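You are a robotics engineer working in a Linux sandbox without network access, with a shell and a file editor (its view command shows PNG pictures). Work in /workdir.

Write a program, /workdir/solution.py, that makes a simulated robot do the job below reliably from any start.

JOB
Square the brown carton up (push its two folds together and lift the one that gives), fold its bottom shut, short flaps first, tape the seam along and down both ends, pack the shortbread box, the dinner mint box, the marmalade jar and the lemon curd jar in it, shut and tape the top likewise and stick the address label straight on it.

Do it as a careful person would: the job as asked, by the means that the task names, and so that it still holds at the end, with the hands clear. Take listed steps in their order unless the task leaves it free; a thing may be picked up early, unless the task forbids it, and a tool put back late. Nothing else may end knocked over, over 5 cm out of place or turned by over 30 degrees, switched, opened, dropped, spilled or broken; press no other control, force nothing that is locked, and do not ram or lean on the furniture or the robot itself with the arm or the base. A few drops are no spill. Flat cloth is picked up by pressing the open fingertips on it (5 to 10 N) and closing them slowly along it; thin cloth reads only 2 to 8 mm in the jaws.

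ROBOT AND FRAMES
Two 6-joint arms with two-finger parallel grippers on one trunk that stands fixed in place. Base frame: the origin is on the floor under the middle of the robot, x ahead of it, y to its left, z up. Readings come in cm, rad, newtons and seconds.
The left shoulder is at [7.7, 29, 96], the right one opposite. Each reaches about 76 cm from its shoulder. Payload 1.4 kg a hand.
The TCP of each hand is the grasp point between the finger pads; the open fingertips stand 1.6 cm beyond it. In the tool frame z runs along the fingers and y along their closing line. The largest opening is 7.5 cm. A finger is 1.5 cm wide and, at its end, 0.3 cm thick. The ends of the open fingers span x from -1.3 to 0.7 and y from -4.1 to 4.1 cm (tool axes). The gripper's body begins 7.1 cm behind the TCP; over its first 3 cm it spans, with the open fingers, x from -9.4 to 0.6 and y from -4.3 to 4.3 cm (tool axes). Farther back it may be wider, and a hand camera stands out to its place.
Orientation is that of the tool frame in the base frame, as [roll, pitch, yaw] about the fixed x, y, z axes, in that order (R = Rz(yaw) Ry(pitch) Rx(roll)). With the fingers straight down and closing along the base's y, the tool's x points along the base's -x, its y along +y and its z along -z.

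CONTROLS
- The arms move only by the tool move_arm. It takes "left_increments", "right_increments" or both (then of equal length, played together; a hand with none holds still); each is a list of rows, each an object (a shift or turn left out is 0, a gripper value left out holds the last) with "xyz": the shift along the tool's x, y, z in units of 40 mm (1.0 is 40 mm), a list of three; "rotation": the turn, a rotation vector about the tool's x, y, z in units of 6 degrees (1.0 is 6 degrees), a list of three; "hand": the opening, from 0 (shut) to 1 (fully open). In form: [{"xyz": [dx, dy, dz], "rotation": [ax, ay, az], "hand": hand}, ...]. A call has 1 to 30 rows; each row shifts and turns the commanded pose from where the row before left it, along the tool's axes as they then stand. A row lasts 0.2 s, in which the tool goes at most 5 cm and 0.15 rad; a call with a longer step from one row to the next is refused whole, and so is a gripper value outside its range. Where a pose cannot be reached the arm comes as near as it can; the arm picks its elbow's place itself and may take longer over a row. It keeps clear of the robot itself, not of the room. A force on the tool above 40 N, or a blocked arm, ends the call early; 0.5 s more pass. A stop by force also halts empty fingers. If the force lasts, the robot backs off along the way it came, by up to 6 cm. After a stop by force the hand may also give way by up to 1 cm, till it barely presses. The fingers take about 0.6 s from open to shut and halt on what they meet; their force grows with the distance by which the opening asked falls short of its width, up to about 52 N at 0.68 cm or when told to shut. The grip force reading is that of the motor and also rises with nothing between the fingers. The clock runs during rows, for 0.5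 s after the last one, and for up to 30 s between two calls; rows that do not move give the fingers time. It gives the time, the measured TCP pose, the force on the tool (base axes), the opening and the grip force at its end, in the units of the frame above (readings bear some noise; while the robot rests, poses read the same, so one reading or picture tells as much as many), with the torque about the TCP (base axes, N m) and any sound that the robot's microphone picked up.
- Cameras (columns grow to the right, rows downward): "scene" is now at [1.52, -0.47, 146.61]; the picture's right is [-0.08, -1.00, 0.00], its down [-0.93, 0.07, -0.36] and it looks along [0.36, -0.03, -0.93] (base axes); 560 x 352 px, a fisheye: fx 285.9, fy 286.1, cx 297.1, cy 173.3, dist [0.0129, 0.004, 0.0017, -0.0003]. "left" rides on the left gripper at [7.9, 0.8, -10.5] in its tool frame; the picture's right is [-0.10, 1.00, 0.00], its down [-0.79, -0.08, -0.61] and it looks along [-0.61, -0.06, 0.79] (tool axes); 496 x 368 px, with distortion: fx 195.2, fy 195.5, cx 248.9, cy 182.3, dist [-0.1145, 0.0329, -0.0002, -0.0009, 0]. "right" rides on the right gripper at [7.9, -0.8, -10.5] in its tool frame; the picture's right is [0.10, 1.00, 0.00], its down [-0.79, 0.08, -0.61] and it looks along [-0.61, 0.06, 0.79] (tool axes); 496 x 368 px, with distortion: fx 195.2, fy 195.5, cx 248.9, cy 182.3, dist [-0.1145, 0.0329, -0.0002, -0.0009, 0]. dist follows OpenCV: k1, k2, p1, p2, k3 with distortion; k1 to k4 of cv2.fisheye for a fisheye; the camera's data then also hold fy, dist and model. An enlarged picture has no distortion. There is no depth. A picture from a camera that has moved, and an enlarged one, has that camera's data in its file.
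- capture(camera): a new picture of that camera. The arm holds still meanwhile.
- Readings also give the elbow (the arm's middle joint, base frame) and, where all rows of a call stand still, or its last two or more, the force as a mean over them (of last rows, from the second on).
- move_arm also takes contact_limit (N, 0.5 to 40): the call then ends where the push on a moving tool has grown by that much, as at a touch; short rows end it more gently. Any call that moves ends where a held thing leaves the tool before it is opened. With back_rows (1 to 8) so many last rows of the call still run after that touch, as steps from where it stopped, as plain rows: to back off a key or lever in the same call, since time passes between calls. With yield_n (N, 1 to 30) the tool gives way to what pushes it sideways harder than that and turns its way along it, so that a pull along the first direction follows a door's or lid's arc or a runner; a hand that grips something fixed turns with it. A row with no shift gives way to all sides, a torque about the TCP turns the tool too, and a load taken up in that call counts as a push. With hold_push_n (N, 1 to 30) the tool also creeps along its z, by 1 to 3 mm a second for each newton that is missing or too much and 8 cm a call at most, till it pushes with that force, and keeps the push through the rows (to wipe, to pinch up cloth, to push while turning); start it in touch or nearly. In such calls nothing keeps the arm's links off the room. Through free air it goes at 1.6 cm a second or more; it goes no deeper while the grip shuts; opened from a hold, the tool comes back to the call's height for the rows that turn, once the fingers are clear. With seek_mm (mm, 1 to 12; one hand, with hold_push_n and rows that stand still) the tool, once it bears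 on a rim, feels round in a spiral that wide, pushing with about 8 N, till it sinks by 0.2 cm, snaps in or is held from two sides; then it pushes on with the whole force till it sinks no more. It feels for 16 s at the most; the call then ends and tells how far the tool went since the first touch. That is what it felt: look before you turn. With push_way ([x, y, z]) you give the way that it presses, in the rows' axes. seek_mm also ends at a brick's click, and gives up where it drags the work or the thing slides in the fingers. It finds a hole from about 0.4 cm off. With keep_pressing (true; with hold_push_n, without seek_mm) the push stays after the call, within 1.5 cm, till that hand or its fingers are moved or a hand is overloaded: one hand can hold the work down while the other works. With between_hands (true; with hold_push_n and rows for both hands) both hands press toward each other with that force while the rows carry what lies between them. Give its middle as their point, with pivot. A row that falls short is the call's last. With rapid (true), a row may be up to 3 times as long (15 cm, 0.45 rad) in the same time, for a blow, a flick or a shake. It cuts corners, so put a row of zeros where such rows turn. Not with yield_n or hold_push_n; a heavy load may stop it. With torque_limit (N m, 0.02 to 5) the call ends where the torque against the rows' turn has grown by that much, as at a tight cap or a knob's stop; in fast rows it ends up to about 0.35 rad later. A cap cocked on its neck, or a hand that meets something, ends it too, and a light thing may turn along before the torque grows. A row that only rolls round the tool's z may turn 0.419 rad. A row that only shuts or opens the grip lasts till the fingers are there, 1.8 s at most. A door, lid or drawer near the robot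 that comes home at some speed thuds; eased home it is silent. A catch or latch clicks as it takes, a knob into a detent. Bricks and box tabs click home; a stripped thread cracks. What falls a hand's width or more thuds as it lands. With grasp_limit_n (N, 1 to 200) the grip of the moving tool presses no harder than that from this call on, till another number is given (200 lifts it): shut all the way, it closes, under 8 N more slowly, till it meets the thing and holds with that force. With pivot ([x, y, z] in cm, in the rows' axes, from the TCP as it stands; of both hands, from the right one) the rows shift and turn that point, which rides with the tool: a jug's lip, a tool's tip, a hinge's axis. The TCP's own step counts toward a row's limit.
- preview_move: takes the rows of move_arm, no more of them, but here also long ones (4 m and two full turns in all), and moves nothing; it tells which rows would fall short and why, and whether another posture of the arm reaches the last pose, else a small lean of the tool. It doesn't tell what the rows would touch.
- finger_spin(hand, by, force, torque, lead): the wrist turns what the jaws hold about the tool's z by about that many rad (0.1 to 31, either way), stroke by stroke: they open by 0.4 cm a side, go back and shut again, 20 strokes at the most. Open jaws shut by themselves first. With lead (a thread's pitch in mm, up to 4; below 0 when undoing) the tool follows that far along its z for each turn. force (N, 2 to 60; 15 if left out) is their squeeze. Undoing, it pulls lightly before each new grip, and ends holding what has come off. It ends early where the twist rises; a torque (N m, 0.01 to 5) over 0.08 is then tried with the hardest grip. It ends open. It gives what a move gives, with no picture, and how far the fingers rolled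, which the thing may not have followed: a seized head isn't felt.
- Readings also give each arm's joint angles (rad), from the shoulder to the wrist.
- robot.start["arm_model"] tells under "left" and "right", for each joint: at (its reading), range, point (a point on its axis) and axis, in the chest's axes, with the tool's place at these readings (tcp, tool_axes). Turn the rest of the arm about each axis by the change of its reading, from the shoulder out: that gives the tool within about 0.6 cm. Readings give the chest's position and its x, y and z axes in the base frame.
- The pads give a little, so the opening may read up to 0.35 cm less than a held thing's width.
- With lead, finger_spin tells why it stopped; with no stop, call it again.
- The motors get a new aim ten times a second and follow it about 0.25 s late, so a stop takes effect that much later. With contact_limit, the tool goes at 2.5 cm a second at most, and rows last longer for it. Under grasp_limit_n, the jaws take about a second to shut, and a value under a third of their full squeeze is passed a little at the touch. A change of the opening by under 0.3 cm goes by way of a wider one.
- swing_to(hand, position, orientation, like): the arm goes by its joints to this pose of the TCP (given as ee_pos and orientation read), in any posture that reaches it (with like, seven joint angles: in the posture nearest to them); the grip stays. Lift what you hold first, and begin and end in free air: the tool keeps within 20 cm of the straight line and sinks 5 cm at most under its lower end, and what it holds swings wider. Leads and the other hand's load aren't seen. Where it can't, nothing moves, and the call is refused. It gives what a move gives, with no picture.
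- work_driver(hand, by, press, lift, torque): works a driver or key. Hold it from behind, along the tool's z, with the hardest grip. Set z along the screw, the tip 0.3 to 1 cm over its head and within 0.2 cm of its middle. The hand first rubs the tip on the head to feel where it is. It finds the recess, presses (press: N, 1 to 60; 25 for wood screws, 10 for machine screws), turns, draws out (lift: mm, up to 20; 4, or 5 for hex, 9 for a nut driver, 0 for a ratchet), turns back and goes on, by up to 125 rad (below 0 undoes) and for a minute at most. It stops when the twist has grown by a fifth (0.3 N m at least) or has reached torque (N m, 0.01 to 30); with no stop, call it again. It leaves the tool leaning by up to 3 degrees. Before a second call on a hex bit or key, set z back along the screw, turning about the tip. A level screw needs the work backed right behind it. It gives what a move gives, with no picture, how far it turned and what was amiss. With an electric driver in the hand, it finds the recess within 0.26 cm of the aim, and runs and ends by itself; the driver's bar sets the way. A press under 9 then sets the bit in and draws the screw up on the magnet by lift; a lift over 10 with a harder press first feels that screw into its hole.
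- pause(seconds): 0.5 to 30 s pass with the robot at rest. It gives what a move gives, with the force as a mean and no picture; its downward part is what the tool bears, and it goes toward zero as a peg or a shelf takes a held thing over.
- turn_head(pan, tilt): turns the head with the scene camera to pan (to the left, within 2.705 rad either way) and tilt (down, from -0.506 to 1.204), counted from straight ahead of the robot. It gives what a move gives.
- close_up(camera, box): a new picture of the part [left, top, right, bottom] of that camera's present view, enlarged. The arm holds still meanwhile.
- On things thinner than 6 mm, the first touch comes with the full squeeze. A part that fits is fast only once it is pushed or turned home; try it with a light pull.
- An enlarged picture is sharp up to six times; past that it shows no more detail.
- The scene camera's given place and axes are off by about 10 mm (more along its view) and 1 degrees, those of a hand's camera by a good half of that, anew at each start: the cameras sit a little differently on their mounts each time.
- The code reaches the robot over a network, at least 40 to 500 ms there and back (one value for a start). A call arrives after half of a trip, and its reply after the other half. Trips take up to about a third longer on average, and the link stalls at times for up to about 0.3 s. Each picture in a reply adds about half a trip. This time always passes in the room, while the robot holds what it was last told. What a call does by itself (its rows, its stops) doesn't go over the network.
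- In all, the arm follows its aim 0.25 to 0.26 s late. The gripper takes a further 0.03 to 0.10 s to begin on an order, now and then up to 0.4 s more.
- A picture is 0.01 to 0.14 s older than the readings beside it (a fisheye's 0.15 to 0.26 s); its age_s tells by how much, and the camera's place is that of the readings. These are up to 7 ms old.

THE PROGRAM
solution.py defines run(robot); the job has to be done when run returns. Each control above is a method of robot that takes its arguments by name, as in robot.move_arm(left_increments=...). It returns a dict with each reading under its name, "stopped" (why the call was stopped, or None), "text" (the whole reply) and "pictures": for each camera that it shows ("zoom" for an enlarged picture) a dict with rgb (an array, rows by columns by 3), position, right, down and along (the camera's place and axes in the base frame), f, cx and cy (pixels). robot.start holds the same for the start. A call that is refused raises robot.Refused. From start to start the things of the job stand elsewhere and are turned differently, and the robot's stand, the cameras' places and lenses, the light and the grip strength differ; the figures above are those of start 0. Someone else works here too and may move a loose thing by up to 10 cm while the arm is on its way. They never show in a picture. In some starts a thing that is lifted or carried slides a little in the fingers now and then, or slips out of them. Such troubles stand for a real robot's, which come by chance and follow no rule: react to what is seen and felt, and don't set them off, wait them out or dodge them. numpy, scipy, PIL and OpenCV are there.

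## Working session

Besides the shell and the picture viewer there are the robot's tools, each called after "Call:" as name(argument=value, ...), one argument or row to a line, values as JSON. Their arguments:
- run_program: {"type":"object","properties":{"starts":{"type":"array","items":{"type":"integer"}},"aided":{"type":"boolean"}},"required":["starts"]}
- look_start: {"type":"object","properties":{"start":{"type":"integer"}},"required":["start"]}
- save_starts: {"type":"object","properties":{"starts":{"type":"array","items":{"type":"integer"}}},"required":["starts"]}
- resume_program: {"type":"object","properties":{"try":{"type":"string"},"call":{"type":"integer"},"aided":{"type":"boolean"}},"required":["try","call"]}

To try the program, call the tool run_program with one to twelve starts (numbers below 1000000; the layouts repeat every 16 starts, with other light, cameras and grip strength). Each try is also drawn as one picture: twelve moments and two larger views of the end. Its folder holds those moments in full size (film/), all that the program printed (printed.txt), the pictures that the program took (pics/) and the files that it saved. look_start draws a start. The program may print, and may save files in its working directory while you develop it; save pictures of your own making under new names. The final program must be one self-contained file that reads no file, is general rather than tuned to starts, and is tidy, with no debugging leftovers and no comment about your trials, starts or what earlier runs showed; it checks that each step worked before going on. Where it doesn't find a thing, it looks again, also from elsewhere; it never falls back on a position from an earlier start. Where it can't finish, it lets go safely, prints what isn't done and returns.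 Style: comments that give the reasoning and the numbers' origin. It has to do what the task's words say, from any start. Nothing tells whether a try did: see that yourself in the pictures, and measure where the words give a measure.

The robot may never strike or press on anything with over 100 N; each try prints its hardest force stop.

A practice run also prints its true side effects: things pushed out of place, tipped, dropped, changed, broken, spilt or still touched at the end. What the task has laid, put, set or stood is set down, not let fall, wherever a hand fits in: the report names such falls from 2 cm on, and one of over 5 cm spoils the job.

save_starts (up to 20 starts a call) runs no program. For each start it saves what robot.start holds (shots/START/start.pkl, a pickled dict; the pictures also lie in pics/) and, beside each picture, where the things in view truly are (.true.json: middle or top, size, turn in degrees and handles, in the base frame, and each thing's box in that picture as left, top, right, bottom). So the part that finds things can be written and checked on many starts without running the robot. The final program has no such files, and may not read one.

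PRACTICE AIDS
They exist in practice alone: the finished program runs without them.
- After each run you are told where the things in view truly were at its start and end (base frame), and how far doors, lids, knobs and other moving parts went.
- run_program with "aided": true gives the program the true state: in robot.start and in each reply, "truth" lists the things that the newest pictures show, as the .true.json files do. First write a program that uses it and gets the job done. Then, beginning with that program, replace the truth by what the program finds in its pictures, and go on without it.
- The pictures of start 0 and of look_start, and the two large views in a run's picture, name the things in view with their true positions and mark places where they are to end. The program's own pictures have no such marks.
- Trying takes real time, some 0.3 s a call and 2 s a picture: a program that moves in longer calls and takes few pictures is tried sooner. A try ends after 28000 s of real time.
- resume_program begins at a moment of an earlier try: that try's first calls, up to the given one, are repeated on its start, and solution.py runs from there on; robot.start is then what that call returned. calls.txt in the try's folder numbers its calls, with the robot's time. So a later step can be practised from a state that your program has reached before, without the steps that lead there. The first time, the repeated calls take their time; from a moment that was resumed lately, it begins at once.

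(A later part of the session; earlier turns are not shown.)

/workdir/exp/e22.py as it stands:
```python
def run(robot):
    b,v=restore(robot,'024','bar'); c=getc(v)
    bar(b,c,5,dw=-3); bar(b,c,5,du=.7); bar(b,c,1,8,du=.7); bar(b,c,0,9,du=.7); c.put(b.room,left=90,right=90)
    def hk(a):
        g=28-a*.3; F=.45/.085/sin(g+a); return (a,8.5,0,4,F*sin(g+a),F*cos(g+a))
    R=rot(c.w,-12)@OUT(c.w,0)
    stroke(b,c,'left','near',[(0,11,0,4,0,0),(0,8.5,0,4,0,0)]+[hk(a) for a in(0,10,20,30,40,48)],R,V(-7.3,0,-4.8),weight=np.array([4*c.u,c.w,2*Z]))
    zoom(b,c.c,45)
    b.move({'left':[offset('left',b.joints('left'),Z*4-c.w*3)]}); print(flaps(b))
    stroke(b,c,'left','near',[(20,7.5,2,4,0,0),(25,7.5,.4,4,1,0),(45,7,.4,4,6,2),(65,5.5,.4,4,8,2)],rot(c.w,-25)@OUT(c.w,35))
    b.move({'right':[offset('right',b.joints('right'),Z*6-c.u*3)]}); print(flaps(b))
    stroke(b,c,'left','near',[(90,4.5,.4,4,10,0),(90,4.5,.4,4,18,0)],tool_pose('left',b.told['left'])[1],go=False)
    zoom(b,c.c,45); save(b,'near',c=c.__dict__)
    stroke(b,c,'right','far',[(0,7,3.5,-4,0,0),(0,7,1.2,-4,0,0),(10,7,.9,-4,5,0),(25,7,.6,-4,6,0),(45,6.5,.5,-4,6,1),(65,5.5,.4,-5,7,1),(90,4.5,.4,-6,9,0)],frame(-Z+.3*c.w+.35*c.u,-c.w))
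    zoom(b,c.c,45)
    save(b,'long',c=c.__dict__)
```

```bash
cd /workdir; cat s2/c_motion.py s2/dev.py exp/boxlib.py; cat tools/mk2.sh tools/dry2.py tools/sheet.py
```

```text
# ---------------------------------------------------------------- moving

class Stopped(Failed):
    """A move ended early."""


class Arms:
    """Both arms: what they read, what they were last told, and how to move them."""

    def __init__(self, robot):
        self.robot = robot
        self.last = robot.start
        self.room = Room()
        self.told = {h: self.joints(h) for h in SIDE}
        self.load = {h: None for h in SIDE}  # spheres of what a hand carries, in tool axes

    def pose(self, hand):
        r, p, y = self.last[hand + '_orientation']
        return V(*self.last[hand + '_ee_pos']), rmat(y * Z) @ rmat(p * Y) @ rmat(r * X)

    def point(self, hand, at=TIP):
        p, R = self.pose(hand)
        return p + R @ at

    def joints(self, hand):
        return solve(hand, *self.pose(hand))[0]

    def gap(self, hand):
        return self.last[hand + '_finger_gap']

    def gauge(self, hand, touch=(), ignore=(), other=None):
        """Clearance from the room and from the other arm (as it stands, or at the joints given)."""
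        o = OTHER[hand]
        q = self.joints(o) if other is None else other
        return self.room.gauge(touch, ignore, spheres(o, q, self.gap(o), self.load[o]))

    def move(self, ways, gaps=None, speed=15.0, rest=0, **options):
        """Play joint way points, {hand: [q, ...]}, with the hands in step, at a speed in cm/s.
        `gaps` are finger openings in cm, and `rest` rows at the end let things settle."""
        poses = {h: [tool_pose(h, self.told[h])] for h in ways}
        here = {h: self.told[h] for h in ways}
        step, turn = min(4.6, speed / 5), min(0.14, max(0.04, speed / 110))
        for k in range(max(len(w) for w in ways.values())):
            there = {h: w[min(k, len(w) - 1)] for h, w in ways.items()}
            n = 1
            while True:
                leg = {h: [tool_pose(h, here[h] + (there[h] - here[h]) * i / n) for i in range(n + 1)] for h in ways}
                worst = max(max(norm(b[0] - a[0]) / step, norm(rvec(a[1].T @ b[1])) / turn)
                            for v in leg.values() for a, b in zip(v, v[1:]))
                if worst <= 1:
                    break
                n = max(n + 1, int(n * worst))
            for h in ways:
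                poses[h] += leg[h][1:]
            here = there
        rows = {}
        for h, v in poses.items():
            v = v + v[-1:] * rest
            rows[h] = [{'xyz': (R.T @ (p2 - p) / 4).tolist(), 'rotation': (np.degrees(rvec(R.T @ R2)) / 6).tolist()}
                       for (p, R), (p2, R2) in zip(v, v[1:])]
            if gaps and h in gaps:
                rows[h][0]['hand'] = min(1.0, gaps[h] / 7.5)
        for i in range(0, len(rows[h]), 30):
            self.last = self.robot.move_arm(**{h + '_increments': r[i:i + 30] for h, r in rows.items()}, **options)
            if self.last['stopped'] or 'short by' in self.last['text'] or 'out of reach' in self.last['text']:
                # After a stop the robot aims both arms at where they stand.
                for h in SIDE if self.last['stopped'] else ways:
                    self.told[h] = self.joints(h)
                raise Stopped(self.last['stopped'] or 'a pose is out of reach')
        self.told.update(here)

    def grip(self, hand, gap, **options):
        self.move({hand: [self.told[hand]]}, {hand: gap}, rest=2, **options)

    def line(self, hand, q0, p1, R1=None):
        """Joint way points that take the TCP straight from the pose at q0 to a new one."""
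        p0, R0 = tool_pose(hand, q0)
        turn = ZERO if R1 is None else rvec(R1 @ R0.T)
        n = int(max(norm(p1 - p0) / 2.5, norm(turn) / 0.12)) + 1
        return [reach(hand, p0 + (p1 - p0) * k / n, rmat(turn * k / n) @ R0) for k in range(1, n + 1)]

    def shift(self, hand, by, **options):
        q = self.told[hand]
        self.move({hand: self.line(hand, q, tool_pose(hand, q)[0] + by)}, **options)

    def travel(self, hand, q, gap=None, touch=(), ignore=(), speed=22.0):
        """Go to a posture round whatever is in the way."""
        wide = max(self.gap(hand), gap or 0)
        path = find_path(hand, self.told[hand], q, self.gauge(hand, touch, ignore), wide, self.load[hand])
        self.move({hand: path}, None if gap is None else {hand: gap}, speed)


def reach(hand, p, R, at=ZERO):
    """Joints for a pose of a tool point, leaning the tool where a joint would hit its limit."""
    q, short = fit_pose(hand, p + R @ (TIP - at), TIP, R, spare=0.05)
    if short > 0.3:
        raise Failed(f'the {hand} arm cannot reach {np.round(p)}')
    return q


def pressing(hand, q, force, at=TIP, torque=ZERO):
    """The command that holds the arm at q while it exerts a force."""
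    q = np.clip(q + deflection(hand, q, force, at, torque), LOW + 0.03, HIGH - 0.03)
    q[2] = max(q[2], CRANK + 0.12)
    return q


# ---------------------------------------------------------------- dev only
import pickle, builtins, glob, time
np.set_printoptions(precision=2,suppress=True,linewidth=220)
_LOG=None
def log(*a):
    global _LOG
    if _LOG is None: _LOG=open('log.txt','w')
    builtins.print(*a,file=_LOG,flush=True)
print=log
class Count:
    def __init__(s,r): s._r=r; s.calls=0; s.start=r.start; s.Refused=r.Refused; s.truth={t['name']:t for t in r.start.get('truth',[])}; s.now=dict(s.truth)
    def __getattr__(s,k):
        if k.startswith('_'): raise AttributeError(k)
        f=getattr(s._r,k)
        def g(**a):
            s.calls+=1; r=f(**a)
            if 'truth' in r: s.now={t['name']:t for t in r['truth']}; s.truth.update(s.now)
            if r.get('stopped'): print('STOP',s.calls,r['stopped'])
            for l in r.get('text','').split('\n'):
                if 'short by' in l or 'out of reach' in l or 'sound' in l.lower() or 'microphone' in l: print('  !!',s.calls,l[:250])
            return r
        return g
def save(b,name,**v):
    r=b.robot; b.robot=None
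    pickle.dump((r.calls,r.truth,{k:(x.__dict__ if type(x).__module__==__name__ else x) for k,x in b.__dict__.items()},{k:type(x).__name__ for k,x in b.__dict__.items() if type(x).__module__==__name__},v),open(f'ck_{name}.pkl','wb')); b.robot=r; print('== ckpt',name,'call',r.calls,'t',b.last['time'])
def restore(robot,run,name,cls=None):
    n,tr,d,ty,v=pickle.load(open(glob.glob(f'/workdir/runs/{run}*/ck_{name}.pkl')[0],'rb'))
    cls=cls or Arms; b=cls.__new__(cls); b.__dict__.update(d)
    for k,t in ty.items(): o=globals()[t].__new__(globals()[t]); o.__dict__.update(d[k]); b.__dict__[k]=o
    b.robot=Count(robot); b.robot.calls=n; b.robot.truth=tr; return b,v
def dproject(c,P):
    d=np.atleast_2d(P)-c['position']; x,y,z=d@c['right'],d@c['down'],d@c['along']; k=c.get('dist')
    r=np.hypot(x,y)+1e-12; t=np.arctan2(r,z); s=t*(1+k[0]*t**2+k[1]*t**4+k[2]*t**6+k[3]*t**8)/r
    return np.column_stack([c['cx']+c['f']*x*s,c['cy']+c['fy']*y*s])[0]
def head(b,pan,tilt):
    b.last=b.robot.turn_head(pan=pan,tilt=tilt); b.scene=b.robot.capture(camera='scene')['pictures']['scene']
def zoom(b,P,size):
    c=b.scene; u,v=dproject(c,np.asarray(P,float)); w=size/2/norm(P-c['position'])*c['f']; H,W=c['rgb'].shape[:2]
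    return b.robot.close_up(camera='scene',box=[int(max(0,u-w)),int(max(0,v-w)),int(min(W,u+w)),int(min(H,v+w))])['pictures']['zoom']
def flaps(b):
    t=b.robot.now; g=lambda k:t.get('brown carton '+k,{}).get('now',np.nan); c=t.get('brown carton',{})
    return f"C{c.get('centre')} y{c.get('yaw')} t{c.get('tilt')} wall {g('left wall'):.0f} bot "+' '.join(f"{g(k+' bottom flap'):.0f}" for k in('left','right','front','back'))+' top '+' '.join(f"{g(k+' top flap'):.0f}" for k in('left','right','front','back'))
def whois(b,h,q,gap,**k):
    s=spheres(h,q,gap,b.load[h]); best=[]
    for n in b.room.blocks:
        if n.startswith(tuple(k.get('ignore',()))): continue
        r=Room(); r.blocks={n:b.room.blocks[n]}; d=r.gauge(k.get('touch',()))(s); best.append((round(d.min(),1),n,int(d.argmin())))
    o=OTHER[h]; t=spheres(o,k.get('other',b.joints(o)),b.gap(o),b.load[o]); d=norm(s[:,None,:3]-t[:,:3],axis=2)-t[:,3]-s[:,3:]
    best.append((round(d.min(),1),'arm',np.unravel_index(d.argmin(),d.shape)))
    return [(float(a),n,str(i)) for a,n,i in sorted(best,key=lambda x:x[0])[:2]]
HALF={'left':11.9,'right':11.9,'far':8.5,'near':8.5}
class Carton:
    def __init__(s,c,psi,rim):
        s.c=V(c[0],c[1],rim); s.u=heading(psi); s.w=cross(s.u,Z); s.ang=dict.fromkeys(HALF,0.)
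    def out(s,k): return {'left':s.u,'right':-s.u,'far':s.w,'near':-s.w}[k]
    def flap(s,k,a):
        o=s.out(k); return s.c+o*HALF[k]+Z*(0 if k in SIDE else .4), Z*cos(a)-o*sin(a), o*cos(a)+Z*sin(a)
    def put(s,room,**ang):
        s.ang.update(ang); A=np.column_stack([s.u,-s.w,Z]); h=s.c[2]-74
        room.put('box body',s.c-Z*h/2,A,(24.3,17.3,h))
        for k,a in s.ang.items():
            hinge,along,n=s.flap(k,a)
            room.put('box flap '+k,hinge+along*4.25,np.column_stack([along,cross(n,along),n]),(8.5,16.2 if k in SIDE else 24.2,.4))
import os
def truebox(b,rim,dry=None):
    if dry and os.environ.get("DRY"): return Carton(*dry,rim)
    t=b.robot.truth; w=[V(*t['brown carton '+k+' wall']['centre']) for k in('left','right')]
    d=w[0]-w[1]; d*=np.sign(d[1]); return Carton((w[0]+w[1])/2,azimuth(d),rim)
def furnish(b):
    r=b.room; r.put('table',V(60,-8,69),I3,(60,100,10))
    for n,t in b.robot.truth.items():
        if 'size' in t and 'centre' in t and 'carton' not in n:
            if 'label' in n: r.put('dispenser',V(*t['centre'][:2],77.7)+V(3,0,0),I3,(16,13,7.6))
            else: r.put(n,V(*t['centre']),rot(Z,t['yaw']),t['size'])
    r.put('microwave',V(75,62,100),I3,(34,36,60)); r.put('leaflet',V(82,0,95),I3,(4,45,40))
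def IN(inw,be): return frame(inw*sin(be)-Z*cos(be),inw*cos(be)+Z*sin(be))
def OUT(inw,be): return frame(inw*sin(be)-Z*cos(be),-inw*cos(be)-Z*sin(be))
def fromold(robot,run,name):
    n,d,v=pickle.load(open(glob.glob(f'/workdir/runs/{run}*/ck_{name}.pkl')[0],'rb'))
    b=Arms(robot); b.last=d['last']; b.told={h:solve(h,*d['cmd'][h])[0] for h in SIDE}; b.scene=d['scene']
    b.robot=Count(robot); b.robot.calls=n
    for t in json.load(open('/workdir/shots/0/pics/000_scene.true.json'))['things']+b.last['truth']: b.robot.truth[t['name']]=t
    return b,v
import json

def clamp_plan(b,h,keys,half=12.2,prefer=0):
    s=SIDE[h]; g=b.room.gauge(ignore=['box']); best=None
    for kind,betas in((OUT,(55,62,70,78)),(IN,(45,37,55,65,75))):
        for ph in range(-80,61,5):
            sc=[];qs=[]
            for P,psi,turn in keys:
                u=heading(psi); o=[]
                for i,be in enumerate(betas):
                    R=rot(u,ph+turn)@kind(-s*u,be); q,sl=solve(h,P+s*u*half-R@TIP,R); v=min(sl.min(),.25)
                    if v>0: v=min(v,g(spheres(h,q,7.5)).min()/10)
                    o.append((v-.005*i,be,q))
                v,be,q=max(o,key=lambda x:x[0]); sc.append(v); qs.append(q)
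                if v<0: break
            v=min(sc)-abs(ph-prefer)*.001
            if best is None or v>best[0]: best=(v,kind.__name__,ph,qs)
    print('clamp',h,best[:3]); return best[3]
def offset(h,q,d):
    p,R=tool_pose(h,q); return reach(h,p+d,R)
HEEL=V(-9.4,0,-5.7)
def getc(v):
    c=Carton.__new__(Carton); c.__dict__.update(v['c']); return c
MID=(HEEL+V(-.7,0,1.6))/2
def bar(b,c,z,F=0,go=False,du=0,dw=3):
    h='right'; R=IN(c.u,40)
    q,sh=fit_pose(h,c.c+c.w*dw+Z*(z+.3)+c.u*du,MID,R,b.gauge(h,ignore=['box flap left','box flap right','box body']),weight=np.array([8*c.w,c.u,2*Z]),room=.7)
    q2=pressing(h,q,-F*Z,MID)
    b.travel(h,q2,0) if go else b.move({h:[q2]},speed=8)
    print('bar',z,F,round(sh,2),flaps(b),b.point(h,HEEL)-c.c,b.point(h)-c.c,rvec(tool_pose(h,q)[1]@R.T)*57)
def edgefold(b,c,h,k,a,Fr=0,Ft=0,up=0,go=False,du=0,b0=0):
    c.put(b.room,**{k:a}); hinge,along,n=c.flap(k,a); p=hinge+along*(8.5+up)+c.u*du; E=V(-3.2,0,-1)
    R=OUT(-c.out(k),b0+a*.7)
    q,sh=fit_pose(h,p,E,R,b.gauge(h,touch=['box flap '+k,'box body']),room=1.2,weight=np.array([4*c.u,c.w,2*Z]))
    q2=pressing(h,q,-Fr*along-Ft*n,E)
    b.travel(h,q2,0) if go else b.move({h:[q2]},speed=8)
    print(k,a,Fr,Ft,round(sh,2),flaps(b),b.point(h,E)-p,rvec(tool_pose(h,q)[1]@R.T)*57,whois(b,h,q,0,touch=['box flap '+k,'box body']))
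def fold(b,c,h,k,a,F=0,off=.4,r=6,go=False,du=0,be=None,Fr=0):
    c.put(b.room,**{k:a}); hinge,along,n=c.flap(k,a); p=hinge+along*r+n*off+c.u*du
    R=IN(-c.out(k),be or np.interp(a,[0,90],[55,35])) if k=='far' else OUT(-c.out(k),be or 45)
    q,sh=fit_pose(h,p,TIP,R,b.gauge(h,touch=['box flap '+k,'box body']),room=1.2)
    q2=pressing(h,q,-F*n-Fr*along)
    b.travel(h,q2,0) if go else b.move({h:[q2]},speed=8)
    print(k,a,F,round(sh,2),flaps(b),b.point(h)-p,rvec(tool_pose(h,q)[1]@R.T)*57,whois(b,h,q,0,touch=['box flap '+k,'box body']))
def stroke(b,c,h,k,keys,R0,E=TIP,go=True,weight=I3):
    """keys: a, r, off, du, force along -n, force along -along"""
    R=R0
    for i,(a,r,off,du,Fn,Fr) in enumerate(keys):
        c.put(b.room,**{k:a}); hinge,along,n=c.flap(k,a); p=hinge+along*r+n*off+c.u*du
        touch=['box flap','box body']
        q,sh=fit_pose(h,p,E,R,b.gauge(h,touch=touch),room=2,weight=weight); R=tool_pose(h,q)[1]
        q2=pressing(h,q,-Fn*n-Fr*along,E)
        b.travel(h,q2,0,touch=['box flap '+k] if 0 else ()) if go and not i else b.move({h:[q2]},speed=8)
        print(k,a,round(sh,2),flaps(b),b.point(h,E)-p,rvec(R@R0.T)*57,whois(b,h,q,0,touch=touch))
#!/bin/bash
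cd /workdir; cat s2/a_geom.py s2/b_kin.py s2/c_motion.py s2/dev.py "$@" > solution.py; python3 -m py_compile solution.py
# dry run: perfect arm, no world; only checks reach and syntax
import sys,pickle,importlib.util,numpy as np,os
os.environ["DRY"]="1"; os.chdir('/workdir/tmp')
sp=importlib.util.spec_from_file_location('sol','/workdir/solution.py'); S=importlib.util.module_from_spec(sp); sp.loader.exec_module(S)
from scipy.spatial.transform import Rotation as Ro
_rpy=lambda o: Ro.from_euler('xyz',o).as_matrix()
class Fake:
    class Refused(Exception): pass
    def __init__(s,n):
        s.start=pickle.load(open(f'/workdir/shots/{n}/start.pkl','rb')); s.st=dict(s.start); s.t=0; s.calls=0
        import json
        s.st['truth']=s.start['truth']=json.load(open(f'/workdir/shots/{n}/pics/000_scene.true.json'))['things']
    def rep(s): s.calls+=1; s.st['time']=round(s.t,1); s.st['text']=''; s.st['stopped']=None; return dict(s.st)
    def move_arm(s,**k):
        for h in('left','right'):
            p=np.array(s.st[h+'_ee_pos']);R=_rpy(s.st[h+'_orientation'])
            rows=k.get(h+'_increments',[])
            for r in rows:
                assert np.linalg.norm(r.get('xyz',[0]))*4<=5.001 and np.linalg.norm(r.get('rotation',[0]))*np.radians(6)<=.1501
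                p=p+R@np.array(r.get('xyz',[0,0,0]))*4; R=R@Ro.from_rotvec(np.array(r.get('rotation',[0,0,0]))*np.radians(6)).as_matrix()
            s.st[h+'_ee_pos']=p.tolist(); s.st[h+'_orientation']=Ro.from_matrix(R).as_euler('xyz').tolist()
            for r in rows:
                if 'hand' in r: s.st[h+'_finger_gap']=r['hand']*7.5
            if rows: n=len(rows); s.st[h+'_joint angles']=np.insert(S.solve(h,p,R)[0],2,0).tolist()
        s.t+=n*.2+.8; return s.rep()
    def swing_to(s,hand,position,orientation,like=None):
        s.st[hand+'_ee_pos']=position; s.st[hand+'_orientation']=orientation; assert S.margin(hand,np.array(position),_rpy(orientation))>0; return s.rep()
    def turn_head(s,**k): return s.rep()
    def pause(s,**k): return s.rep()
    def capture(s,camera): return {'pictures':{camera:s.start['pictures'][camera]},'truth':s.st['truth']}
    def close_up(s,camera,box): return {'pictures':{'zoom':s.start['pictures'][camera]},'truth':s.st['truth']}
f=Fake(int(sys.argv[1]))
if hasattr(S,'restore'):
    _r=S.restore
    def rr(*a):
        b,v=_r(*a); f.st=dict(b.last); return b,v
    S.restore=rr
if hasattr(S,'fromold'):
    _o=S.fromold
    def ro(*a):
        b,v=_o(*a); f.st=dict(b.last); return b,v
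    S.fromold=ro
S.run(f); print('dry ok',round(f.t),'s',f.calls,'calls')
import sys,glob,cv2,numpy as np,os
# sheet.py run pattern cols size [first last]
run=sorted(glob.glob(f'/workdir/runs/{sys.argv[1]}*'))[-1]; pat=sys.argv[2]; cols=int(sys.argv[3]); S=int(sys.argv[4])
fs=sorted(glob.glob(f'{run}/pics/*{pat}*.png')) if not pat.startswith('@') else sorted(glob.glob(f'{run}/{pat[1:]}'))
if len(sys.argv)>5: fs=fs[int(sys.argv[5]):(int(sys.argv[6]) if len(sys.argv)>6 else None)]
ims=[]
for f in fs:
    im=cv2.imread(f); k=S/max(im.shape[:2]); im=cv2.resize(im,None,fx=k,fy=k,interpolation=cv2.INTER_AREA if k<1 else cv2.INTER_CUBIC)
    cv2.putText(im,os.path.basename(f)[:-4],(3,14),0,.45,(0,255,255),1); ims.append(im)
Hh=max(i.shape[0] for i in ims)
ims=[np.pad(i,((0,Hh-i.shape[0]),(0,S-i.shape[1]),(0,0))) for i in ims]
while len(ims)%cols: ims.append(np.zeros_like(ims[0]))
cv2.imwrite('/workdir/tmp/s.png',np.vstack([np.hstack(ims[i:i+cols]) for i in range(0,len(ims),cols)])); print(run,len(fs))
```

```bash
cd /workdir; sed -i 's/def stroke(b,c,h,k,keys,R0,E=TIP,go=True,weight=I3):/def stroke(b,c,h,k,keys,R0,E=TIP,go=True,weight=I3,room=2):/; s/b.gauge(h,touch=touch),room=2,weight=weight)/b.gauge(h,touch=touch),room=room,weight=weight)/' exp/boxlib.py; sed -i 's/weight=np.array(\[4\*c.u,c.w,2\*Z\]))/weight=np.array([4*c.u,c.w,2*Z]),room=.8)/' exp/e22.py; tools/mk2.sh exp/boxlib.py exp/e22.py; python3 tools/dry2.py 0; cat tmp/log.txt | cut -c1-260
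```

```text
dry ok 45 s 27 calls
bar 5 0 0.0 C[33.1, -17.5, 87.6] y-70.0 t90 wall 92 bot 94 97 -0 -1 top 0 nan 1 nan [-0.7  -6.38  6.3 ] [-4.64  4.75  7.17] [ 0. -0.  0.]
bar 5 0 0.0 C[33.1, -17.5, 87.6] y-70.0 t90 wall 92 bot 94 97 -0 -1 top 0 nan 1 nan [ 4.73 -3.73  6.51] [0.79 7.4  7.38] [ 0. -0.  0.]
bar 1 8 0.0 C[33.1, -17.5, 87.6] y-70.0 t90 wall 92 bot 94 97 -0 -1 top 0 nan 1 nan [ 4.62 -4.38  0.21] [0.6  6.75 0.34] [ 0.  0. -0.]
bar 0 9 0.0 C[33.1, -17.5, 87.6] y-70.0 t90 wall 92 bot 94 97 -0 -1 top 0 nan 1 nan [ 4.55 -4.46 -1.06] [ 0.52  6.67 -1.03] [ 0.  0. -0.]
near 0 0.0 C[33.1, -17.5, 87.6] y-70.0 t90 wall 92 bot 94 97 -0 -1 top 0 nan 1 nan [ 0.22  0.03 -0.13] [-2.89 -1.08 -0.04] [(1.4, 'arm', '(np.int64(60), np.int64(63))'), (3.8, 'box flap near', '35')]
near 0 0.0 C[33.1, -17.5, 87.6] y-70.0 t90 wall 92 bot 94 97 -0 -1 top 0 nan 1 nan [ 0.21  0.03 -0.13] [-4.16 -1.5  -0.12] [(0.8, 'arm', '(np.int64(60), np.int64(63))'), (1.3, 'box flap near', '35')]
near 0 0.0 C[33.1, -17.5, 87.6] y-70.0 t90 wall 92 bot 94 97 -0 -1 top 0 nan 1 nan [ 1.38  2.2  -4.23] [-4.16 -1.5  -0.12] [(0.8, 'arm', '(np.int64(60), np.int64(63))'), (1.3, 'box flap near', '35')]
near 10 0.0 C[33.1, -17.5, 87.6] y-70.0 t90 wall 92 bot 94 97 -0 -1 top 0 nan 1 nan [ 0.97  1.73 -3.65] [-4.16 -1.5  -0.12] [(1.1, 'arm', '(np.int64(60), np.int64(64))'), (1.3, 'box flap near', '35')]
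near 20 0.0 C[33.1, -17.5, 87.6] y-70.0 t90 wall 92 bot 94 97 -0 -1 top 0 nan 1 nan [ 0.67  1.44 -3.28] [-4.16 -1.5  -0.12] [(1.3, 'box flap near', '35'), (1.3, 'arm', '(np.int64(60), np.int64(64))')]
near 30 0.0 C[33.1, -17.5, 87.6] y-70.0 t90 wall 92 bot 94 97 -0 -1 top 0 nan 1 nan [ 0.43  1.25 -3.04] [-4.16 -1.5  -0.12] [(1.3, 'box flap near', '35'), (1.5, 'arm', '(np.int64(60), np.int64(65))')]
near 40 0.0 C[33.1, -17.5, 87.6] y-70.0 t90 wall 92 bot 94 97 -0 -1 top 0 nan 1 nan [ 0.23  1.13 -2.88] [-4.16 -1.5  -0.12] [(1.3, 'box flap near', '35'), (1.5, 'arm', '(np.int64(60), np.int64(65))')]
near 48 0.0 C[33.1, -17.5, 87.6] y-70.0 t90 wall 92 bot 94 97 -0 -1 top 0 nan 1 nan [ 0.08  1.06 -2.79] [-4.16 -1.5  -0.12] [(1.3, 'box flap near', '35'), (1.3, 'arm', '(np.int64(31), np.int64(44))')]
C[33.1, -17.5, 87.6] y-70.0 t90 wall 92 bot 94 97 -0 -1 top 0 nan 1 nan
near 20 0.0 C[33.1, -17.5, 87.6] y-70.0 t90 wall 92 bot 94 97 -0 -1 top 0 nan 1 nan [ 0.2   0.03 -0.13] [ 0.  0. -0.] [(6.1, 'arm', '(np.int64(60), np.int64(62))'), (7.6, 'box flap near', '43')]
near 25 0.0 C[33.1, -17.5, 87.6] y-70.0 t90 wall 92 bot 94 97 -0 -1 top 0 nan 1 nan [ 0.59  0.41 -0.29] [-0.  0. -0.] [(4.6, 'arm', '(np.int64(31), np.int64(56))'), (6.4, 'box flap near', '43')]
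near 45 0.0 C[33.1, -17.5, 87.6] y-70.0 t90 wall 92 bot 94 97 -0 -1 top 0 nan 1 nan [ 0.22  2.47 -3.28] [-0.  0. -0.] [(2.4, 'arm', '(np.int64(31), np.int64(56))'), (6.6, 'box flap near', '43')]
near 65 0.0 C[33.1, -17.5, 87.6] y-70.0 t90 wall 92 bot 94 97 -0 -1 top 0 nan 1 nan [-1.28  3.06 -4.85] [-0. -0. -0.] [(2.0, 'arm', '(np.int64(31), np.int64(56))'), (6.8, 'box flap near', '47')]
C[33.1, -17.5, 87.6] y-70.0 t90 wall 92 bot 94 97 -0 -1 top 0 nan 1 nan
near 90 0.0 C[33.1, -17.5, 87.6] y-70.0 t90 wall 92 bot 94 97 -0 -1 top 0 nan 1 nan [-2.28  2.47 -5.04] [ 0.  0. -0.] [(4.4, 'arm', '(np.int64(31), np.int64(20))'), (6.4, 'box flap near', '47')]
near 90 0.0 C[33.1, -17.5, 87.6] y-70.0 t90 wall 92 bot 94 97 -0 -1 top 0 nan 1 nan [-4.44  4.75 -8.36] [0. 0. 0.] [(4.4, 'arm', '(np.int64(31), np.int64(20))'), (6.4, 'box flap near', '47')]
== ckpt near call 91 t 31.8
far 0 0.0 C[33.1, -17.5, 87.6] y-70.0 t90 wall 92 bot 94 97 -0 -1 top 0 nan 1 nan [ 0.2  -0.19  1.52] [ 3.11 -8.35 -3.11] [(4.8, 'box flap far', '44'), (6.1, 'arm', '(np.int64(56), np.int64(60))')]
far 0 0.0 C[33.1, -17.5, 87.6] y-70.0 t90 wall 92 bot 94 97 -0 -1 top 0 nan 1 nan [ 0.2  -0.17  1.45] [ 3.11 -8.35 -3.11] [(4.8, 'arm', '(np.int64(56), np.int64(60))'), (5.2, 'box flap far', '44')]
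far 10 0.0 C[33.1, -17.5, 87.6] y-70.0 t90 wall 92 bot 94 97 -0 -1 top 0 nan 1 nan [-2.92 -0.81  0.27] [ 3.11 -8.35 -3.11] [(4.1, 'arm', '(np.int64(56), np.int64(60))'), (5.4, 'box flap far', '44')]
far 25 0.0 C[33.1, -17.5, 87.6] y-70.0 t90 wall 92 bot 94 97 -0 -1 top 0 nan 1 nan [-3.56 -1.04 -0.49] [ 3.11 -8.35 -3.11] [(3.4, 'arm', '(np.int64(56), np.int64(60))'), (5.6, 'box flap far', '44')]
far 45 0.0 C[33.1, -17.5, 87.6] y-70.0 t90 wall 92 bot 94 97 -0 -1 top 0 nan 1 nan [-2.9  -1.07 -1.19] [ 3.11 -8.35 -3.11] [(3.1, 'arm', '(np.int64(56), np.int64(60))'), (5.4, 'box flap far', '44')]
far 65 0.0 C[33.1, -17.5, 87.6] y-70.0 t90 wall 92 bot 94 97 -0 -1 top 0 nan 1 nan [-2.41 -1.04 -1.64] [ 3.11 -8.35 -3.11] [(4.4, 'arm', '(np.int64(56), np.int64(60))'), (5.2, 'box flap far', '44')]
far 90 0.0 C[33.1, -17.5, 87.6] y-70.0 t90 wall 92 bot 94 97 -0 -1 top 0 nan 1 nan [-1.65 -1.01 -2.11] [ 3.11 -8.35 -3.11] [(5.9, 'box flap near', '56'), (6.1, 'arm', '(np.int64(56), np.int64(60))')]
== ckpt long call 99 t 44.8
```

Call:
resume_program(
  try="024_start0",
  call=69,
  aided=true,
)

```text
start 0: the program crashed; ended at 94 s after 5 calls; force stops 0; side effects: gift carton left bottom is still touched; gift carton back bottom is still touched; gift carton right bottom is still touched; picture: runs/026_start0/film.png
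truly, at the start (base frame, cm): shortbread box middle [65.5, 14.0, 75.8], turned 95.0 degrees; brown carton inside top [43.0, 0.0, 82.8], turned -90.0 degrees; dinner mint box middle [66.2, -5.2, 75.5], turned 116.0 degrees; marmalade jar middle [49.9, 34.3, 77.0], turned 111.0 degrees; lemon curd jar middle [41.6, 35.6, 77.0], turned -94.0 degrees; address label middle [68.5, -23.5, 81.5], turned -90.0 degrees; brown carton left bottom flap middle [38.5, 3.5, 74.9], turned to 0.0 degrees (shut 90.0, open 0.0); brown carton front bottom flap middle [38.1, 0.0, 74.2], turned to 0.0 degrees (shut 90.0, open 0.0); brown carton left wall middle [47.5, 3.5, 74.9], turned to 2.0 degrees (shut 90.0, open 0.0); red tape gun middle [51.4, -41.6, 76.9], turned 10.0 degrees; brown carton right bottom flap middle [38.5, -20.5, 74.5], turned to -0.0 degrees (shut 90.0, open 0.0); brown carton left top flap middle [56.5, 3.5, 74.9], turned to 0.0 degrees (shut 90.0, open 0.0); brown carton back bottom flap middle [38.1, -17.0, 75.2], turned to 0.0 degrees (shut 90.0, open 0.0); brown carton back wall middle [47.5, -17.0, 75.2], turned to 178.0 degrees (shut 90.0, open 0.0); microwave timer dial middle [58.0, 46.6, 100.7], turned to 0.0 degrees (shut 0.0, open 300.0); microwave power dial middle [58.0, 46.6, 110.4], turned to 180.0 degrees (shut 0.0, open 180.0)
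truly, at the end (base frame, cm): brown carton middle [33.6, -16.9, 87.6], turned -70.0 degrees; shortbread box middle [65.5, 14.0, 75.8], turned 95.0 degrees; dinner mint box middle [66.2, -5.2, 75.5], turned 116.0 degrees; address label middle [68.5, -23.5, 81.5], turned -90.0 degrees; brown carton left bottom flap middle [39.1, -6.4, 92.2], turned to 90.9 degrees (shut 90.0, open 0.0); brown carton back bottom flap middle [49.9, -10.8, 97.0], turned to -0.2 degrees (shut 90.0, open 0.0); brown carton back wall middle [49.9, -10.8, 87.6], turned to 89.2 degrees (shut 90.0, open 0.0); brown carton front bottom flap middle [33.6, -17.0, 97.0], turned to -0.2 degrees (shut 90.0, open 0.0); brown carton left wall middle [37.6, -2.4, 87.6], turned to 90.8 degrees (shut 90.0, open 0.0); brown carton right bottom flap middle [44.4, -21.3, 92.3], turned to 89.8 degrees (shut 90.0, open 0.0); brown carton back top flap middle [49.5, -10.9, 78.3], turned to 4.7 degrees (shut 90.0, open 0.0); brown carton left top flap middle [37.6, -2.4, 78.6], turned to 0.0 degrees (shut 90.0, open 0.0); brown carton right wall middle [45.9, -25.3, 87.6], turned to 90.8 degrees (shut 90.0, open 0.0); brown carton front top flap middle [33.6, -16.9, 78.3], turned to 0.6 degrees (shut 90.0, open 0.0); brown carton right top flap middle [45.9, -25.4, 78.6], turned to -1.2 degrees (shut 90.0, open 0.0); label feeder middle [71.1, -23.5, 77.7], turned -90.0 degrees
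truly, parts that move: brown carton left bottom flap turns from 90 (shut) to 0 (open) degrees: 0 at the start, 0 to 94.4 on the way, 90.9 at the end; brown carton front bottom flap turns from 90 (shut) to 0 (open) degrees: 0 at the start, -0.2 to 0 on the way, -0.2 at the end; brown carton left wall turns from 90 (shut) to 0 (open) degrees: 2 at the start, 2 to 91.9 on the way, 90.8 at the end; brown carton right bottom flap turns from 90 (shut) to 0 (open) degrees: -0 at the start, -0 to 96.9 on the way, 89.8 at the end; brown carton left top flap turns from 90 (shut) to 0 (open) degrees: 0 at the start, 0 to 0 on the way, 0 at the end; brown carton back bottom flap turns from 90 (shut) to 0 (open) degrees: 0 at the start, -1.3 to 0 on the way, -0.2 at the end; brown carton back wall turns from 90 (shut) to 0 (open) degrees: 178 at the start, 88.2 to 178 on the way, 89.2 at the end; microwave timer dial turns from 0 (shut) to 300 (open) degrees: 0 at the start, 0 to 0 on the way, 0 at the end
Traceback (most recent call last):
  File "solution.py", line 513, in run
    stroke(b,c,'left','near',[(0,11,0,4,0,0),(0,8.5,0,4,0,0)]+[hk(a) for a in(0,10,20,30,40,48)],R,V(-7.3,0,-4.8),weight=np.array([4*c.u,c.w,2*Z]),room=.8)
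    ~~~~~~^^^^^^^^^^^^^^^^^^^^^^^^^^^^^^^^^^^^^^^^^^^^^^^^^^^^^^^^^^^^^^^^^^^^^^^^^^^^^^^^^^^^^^^^^^^^^^^^^^^^^^^^^^^^^^^^^^^^^^^^^^^^^^^^^^^^^^^^^^^^^^^^^
  File "solution.py", line 505, in stroke
    b.travel(h,q2,0,touch=['box flap '+k] if 0 else ()) if go and not i else b.move({h:[q2]},speed=8)
    ~~~~~~~~^^^^^^^^^^^^^^^^^^^^^^^^^^^^^^^^^^^^^^^^^^^
  File "solution.py", line 352, in travel
    self.move({hand: path}, None if gap is None else {hand: gap}, speed)
    ~~~~~~~~~^^^^^^^^^^^^^^^^^^^^^^^^^^^^^^^^^^^^^^^^^^^^^^^^^^^^^^^^^^^
  File "solution.py", line 331, in move
    raise Stopped(self.last['stopped'] or 'a pose is out of reach')
<run_path>.Stopped: a pose is out of reach
```

```bash
cd /workdir; d=$(ls -d runs/* | tail -1); cut -c1-220 $d/log.txt; python3 tools/sheet.py ${d:5:3} zoom 3 500 -3
```

```text
bar 5 0 0.0 C[33.0, -17.2, 87.6] y-70.0 t90 wall 91 bot 69 57 -0 -1 top 0 nan 1 1 [-0.93 -6.63  4.8 ] [-4.88  4.52  5.27] [ 0. -0.  0.]
bar 5 0 0.0 C[33.0, -17.2, 87.6] y-70.0 t90 wall 91 bot 69 57 -0 -1 top 0 nan 1 1 [ 4.52 -4.11  5.21] [0.56 7.04 5.62] [ 0. -0.  0.]
bar 1 8 0.0 C[33.2, -17.1, 87.7] y-70.0 t90 wall 91 bot 88 88 -0 -1 top 0 nan 1 2 [ 4.77 -4.    0.48] [0.73 7.13 0.56] [ 0.  0. -0.]
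bar 0 9 0.0 C[33.6, -16.9, 87.7] y-70.0 t90 wall 91 bot 91 90 -0 -0 top 0 nan 1 5 [ 5.5  -3.92  0.14] [1.48 7.22 0.09] [ 0.  0. -0.]
  !! 74 left hand out of reach, approached as far as the arm can: row 17 (row 17: the arm would meet the other arm; short by 1.4 cm and 0.052 rad)
/workdir/runs/026_start0 1
```

View /workdir/tmp/s.png

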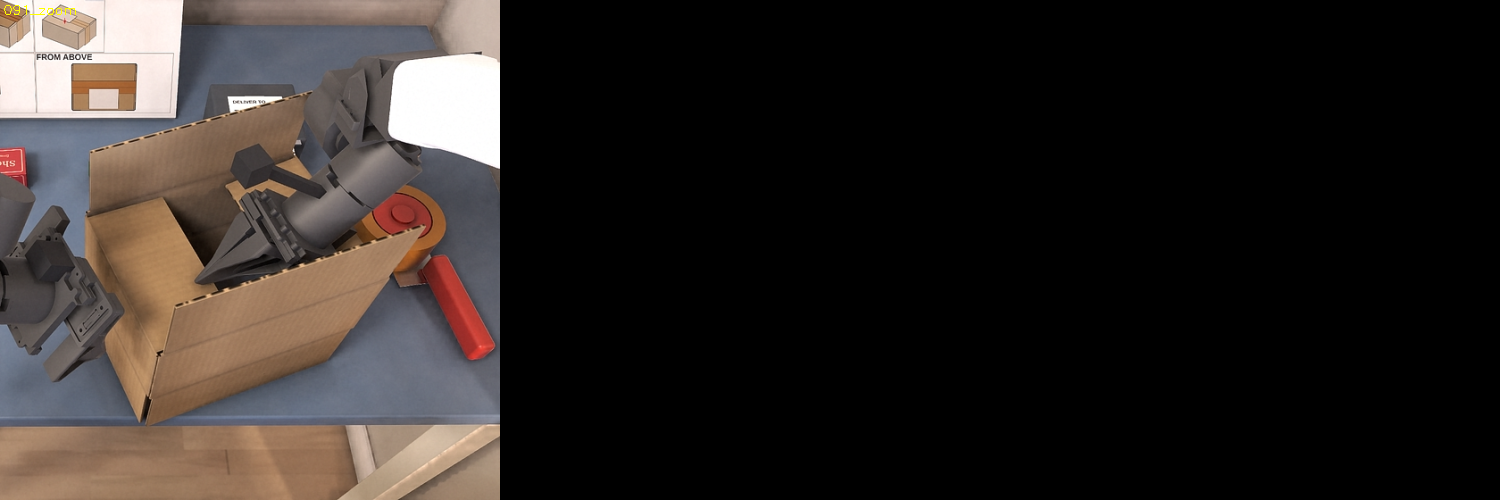

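```bash
cd /workdir; cat exp/e19.py exp/e20.py | cut -c1-260; grep -n "" runs/023*/log.txt | cut -c1-200 | tail -32
```

```text
def run(robot):
    b,v=fromold(robot,'017','hang'); z0=v['z0']; furnish(b)
    def cl(F,P,psi,th,back=0):
        u=heading(psi); w={}
        for h,s in SIDE.items():
            R=rot(Z,psi-90)@rot(Y,th)@rot(X,-42*s)@DOWN
            q,sh=fit_pose(h,P+s*u*(12.3+back),TIP,R)
            w[h]=[pressing(h,q,-F*s*u+Z*(F>0)*.6)]
        b.move(w,speed=10); print(F,P,psi,th,flaps(b))
    cl(12,V(41,-5,94.5),100,10); cl(12,V(41,-14,94.5),115,10); cl(12,V(41,-14,91.5),115,10); cl(12,V(41,-14,90),115,10); cl(0,V(41,-14,90),115,10,1); cl(0,V(41,-14,91),115,0,5)
    zoom(b,V(41,-14,92),50)
    c=truebox(b,92.6,((41,-14),115)); c.put(b.room); print(c.c,azimuth(c.u))
    save(b,'stand',c=c.__dict__)
    def fold(a,r=6,off=.35,F=0,go=False):
        w={}; c.put(b.room,left=a,right=a); info=[]
        for h in SIDE:
            hinge,along,n=c.flap(h,a); p=hinge+r*along+off*n
            E=V(-.7,0,1.6) if a<60 else V(0,0,1.9)
            R=OUT(-c.out(h),np.interp(a,[0,90,130],[55,45,42]))
            q,sh=fit_pose(h,p,E,R,None,7.5,np.array([n,c.w,8*along]))
            w[h]=[pressing(h,q,-F*n,E)]; info.append((round(sh,2),whois(b,h,q,7.5,touch=['box flap '+h])))
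        if go:
            for h in SIDE: b.travel(h,w[h][0],7.5)
        else: b.move(w,speed=10)
        print(a,F,flaps(b),info)
    fold(0,off=3,go=True); fold(0)
    for a,F in ((20,2),(45,3),(70,4),(90,5),(115,5)): fold(a,F=F,r=6 if a<80 else 5.5)
    zoom(b,c.c,45)
    fold(92,r=4,F=6)
    save(b,'short',c=c.__dict__)
def run(robot):
    b,v=restore(robot,'023','short'); c=truebox(b,92.6,((41,-14),82))
    w={h:[offset(h,b.joints(h),Z*4),offset(h,b.joints(h),Z*7+c.out(h)*4)] for h in SIDE}; b.move(w); print(flaps(b))
    c=truebox(b,92.6,((41,-14),82)); c.put(b.room,left=65,right=55); psi=azimuth(c.u); P=c.c-Z*3.5
    keys=[(P,psi,0),((P+V(41,-14,P[2]))/2,(psi+115)/2,0),(V(41,-14,P[2]),115,0)]
    Q={h:clamp_plan(b,h,keys) for h in SIDE}
    for h in SIDE: b.travel(h,offset(h,Q[h][0],c.out(h)*3),7.5)
    b.move({h:[Q[h][0]] for h in SIDE},speed=8)
    for k,(P,psi,_) in enumerate(keys):
        b.move({h:[pressing(h,Q[h][k],-SIDE[h]*heading(psi)*8)] for h in SIDE},speed=10); print(psi,flaps(b))
    b.move({h:[offset(h,Q[h][2],SIDE[h]*heading(115)*3)] for h in SIDE},speed=8); zoom(b,c.c,45); print(flaps(b))
    c=truebox(b,92.6,((41,-14),115)); c.put(b.room,left=65,right=55); print(c.c,azimuth(c.u))
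    # bar
    R=IN(c.u,40); MID=(HEEL+V(-.7,0,1.6))/2; h='right'
    def bar(z,F=0,go=False,du=0):
        q,sh=fit_pose(h,c.c-c.w*3+Z*(z+.3)+c.u*du,MID,R,b.gauge(h,ignore=['box flap left','box flap right','box body']),weight=np.array([8*c.w,c.u,2*Z]),room=.7)
        q2=pressing(h,q,-F*Z,MID)
        b.travel(h,q2,0) if go else b.move({h:[q2]},speed=8)
        print('bar',z,F,round(sh,2),flaps(b),b.point(h,HEEL)-c.c,b.point(h)-c.c,rvec(tool_pose(h,q)[1]@R.T)*57)
    bar(7,go=True,du=-.5); bar(3,4,du=-.5); bar(1,8); bar(0,8); zoom(b,c.c,45)
    save(b,'bar',c=c.__dict__)
    c.put(b.room,left=90,right=90)
    def fold(h,k,a,F=0,off=.4,r=6,go=False,du=0,be=None):
        c.put(b.room,**{k:a}); hinge,along,n=c.flap(k,a); p=hinge+along*r+n*off+c.u*du
        R=IN(-c.out(k),be or np.interp(a,[0,90],[55,35])) if k=='far' else OUT(-c.out(k),55)
        q,sh=fit_pose(h,p,TIP,R,b.gauge(h,touch=['box flap '+k,'box body']),room=1.2)
        q2=pressing(h,q,-F*n)
        b.travel(h,q2,0) if go else b.move({h:[q2]},speed=8)
        print(k,a,F,round(sh,2),flaps(b),b.point(h)-p,rvec(tool_pose(h,q)[1]@R.T)*57,whois(b,h,q,0,touch=['box flap '+k,'box body']))
    fold('left','far',0,off=3,go=True,du=3); fold('left','far',0,du=3)
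    for a,F in((15,3),(30,4),(50,5),(70,6)): fold('left','far',a,F,du=3,r=5.5)
    zoom(b,c.c,45)
    b.move({'right':[offset('right',b.joints('right'),Z*6-c.u*3)]}); print(flaps(b))
    fold('left','far',90,8,du=4,r=4.5,be=45)
    fold('right','near',0,off=3,go=True,du=-2); fold('right','near',0,du=-2)
    for a,F in((15,3),(30,4),(50,5),(70,6),(90,7)): fold('right','near',a,F,r=5,du=-2-3*a/90)
    zoom(b,c.c,45)
    save(b,'long',c=c.__dict__)
1:12 [41.  -5.  94.5] 100 10 C[33.9, -7.4, 90.7] y-95.0 t82 wall 115 bot 1 -0 0 0 top 0 -0 nan 0
2:12 [ 41.  -14.   94.5] 115 10 C[33.2, -17.5, 87.6] y-113.0 t84 wall 135 bot 2 0 -0 -0 top 0 -0 nan -0
3:12 [ 41.  -14.   91.5] 115 10 C[33.2, -17.5, 87.6] y-112.0 t90 wall 135 bot 3 0 -0 -1 top 0 -1 nan -0
4:12 [ 41. -14.  90.] 115 10 C[33.3, -17.5, 87.6] y-112.0 t90 wall 135 bot 4 0 -0 -1 top 0 -1 nan 0
5:0 [ 41. -14.  90.] 115 10 C[31.9, -14.2, 87.6] y-100.0 t90 wall 103 bot 1 0 -0 -1 top 0 -1 1 nan
6:0 [ 41. -14.  91.] 115 0 C[31.9, -13.2, 87.6] y-98.0 t90 wall 95 bot 1 0 -0 -1 top 0 -1 nan nan
7:[ 40.6  -13.65  92.6 ] 82.43650410293282
8:== ckpt stand call 45 t 44.5
9:0 0 C[31.9, -13.2, 87.6] y-98.0 t90 wall 95 bot 1 0 -0 -1 top 0 -1 nan nan [(np.float64(0.0), [(5.1, 'box flap far', '5'), (5.1, 'box flap near', '21')]), (np.float64(0.0), [(4.8, 'box flap near', '
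10:0 0 C[31.9, -13.2, 87.6] y-98.0 t90 wall 95 bot 1 0 -0 -1 top 0 -1 nan nan [(np.float64(0.0), [(3.6, 'box flap far', '5'), (3.6, 'box flap near', '21')]), (np.float64(0.0), [(3.6, 'box flap near', 
11:20 2 C[32.1, -12.4, 87.6] y-98.0 t90 wall 90 bot 11 13 -0 -1 top 0 -1 nan nan [(np.float64(0.0), [(3.1, 'box flap far', '9'), (3.1, 'box flap near', '25')]), (np.float64(0.0), [(3.1, 'box flap far'
12:45 3 C[32.1, -12.4, 87.6] y-98.0 t90 wall 90 bot 35 37 -0 -1 top 0 -1 nan nan [(np.float64(0.0), [(2.3, 'box flap far', '13'), (2.3, 'box flap near', '29')]), (np.float64(0.0), [(2.3, 'box flap far
13:70 4 C[32.2, -12.4, 87.6] y-98.0 t90 wall 90 bot 58 58 -0 -1 top 0 -1 nan nan [(np.float64(0.0), [(1.8, 'box flap far', '13'), (1.8, 'box flap near', '29')]), (np.float64(0.0), [(1.8, 'box flap far
14:90 5 C[32.3, -12.4, 87.6] y-98.0 t90 wall 90 bot 89 76 -0 -1 top 0 -1 nan nan [(np.float64(0.0), [(0.3, 'box body', '0'), (1.8, 'box flap far', '13')]), (np.float64(0.0), [(0.3, 'box body', '0'), (
15:115 5 C[32.3, -12.4, 87.6] y-98.0 t90 wall 90 bot 128 110 -0 -1 top 0 -1 nan nan [(np.float64(0.0), [(-2.0, 'box body', '0'), (1.8, 'box flap far', '13')]), (np.float64(0.0), [(-2.0, 'box body', '0
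16:92 6 C[32.3, -12.4, 87.6] y-98.0 t90 wall 90 bot 130 101 -0 -1 top 0 -1 -0 nan [(np.float64(0.0), [(0.2, 'box body', '0'), (1.8, 'box flap far', '14')]), (np.float64(0.0), [(0.2, 'box body', '0'), 
17:== ckpt short call 55 t 60.6
```

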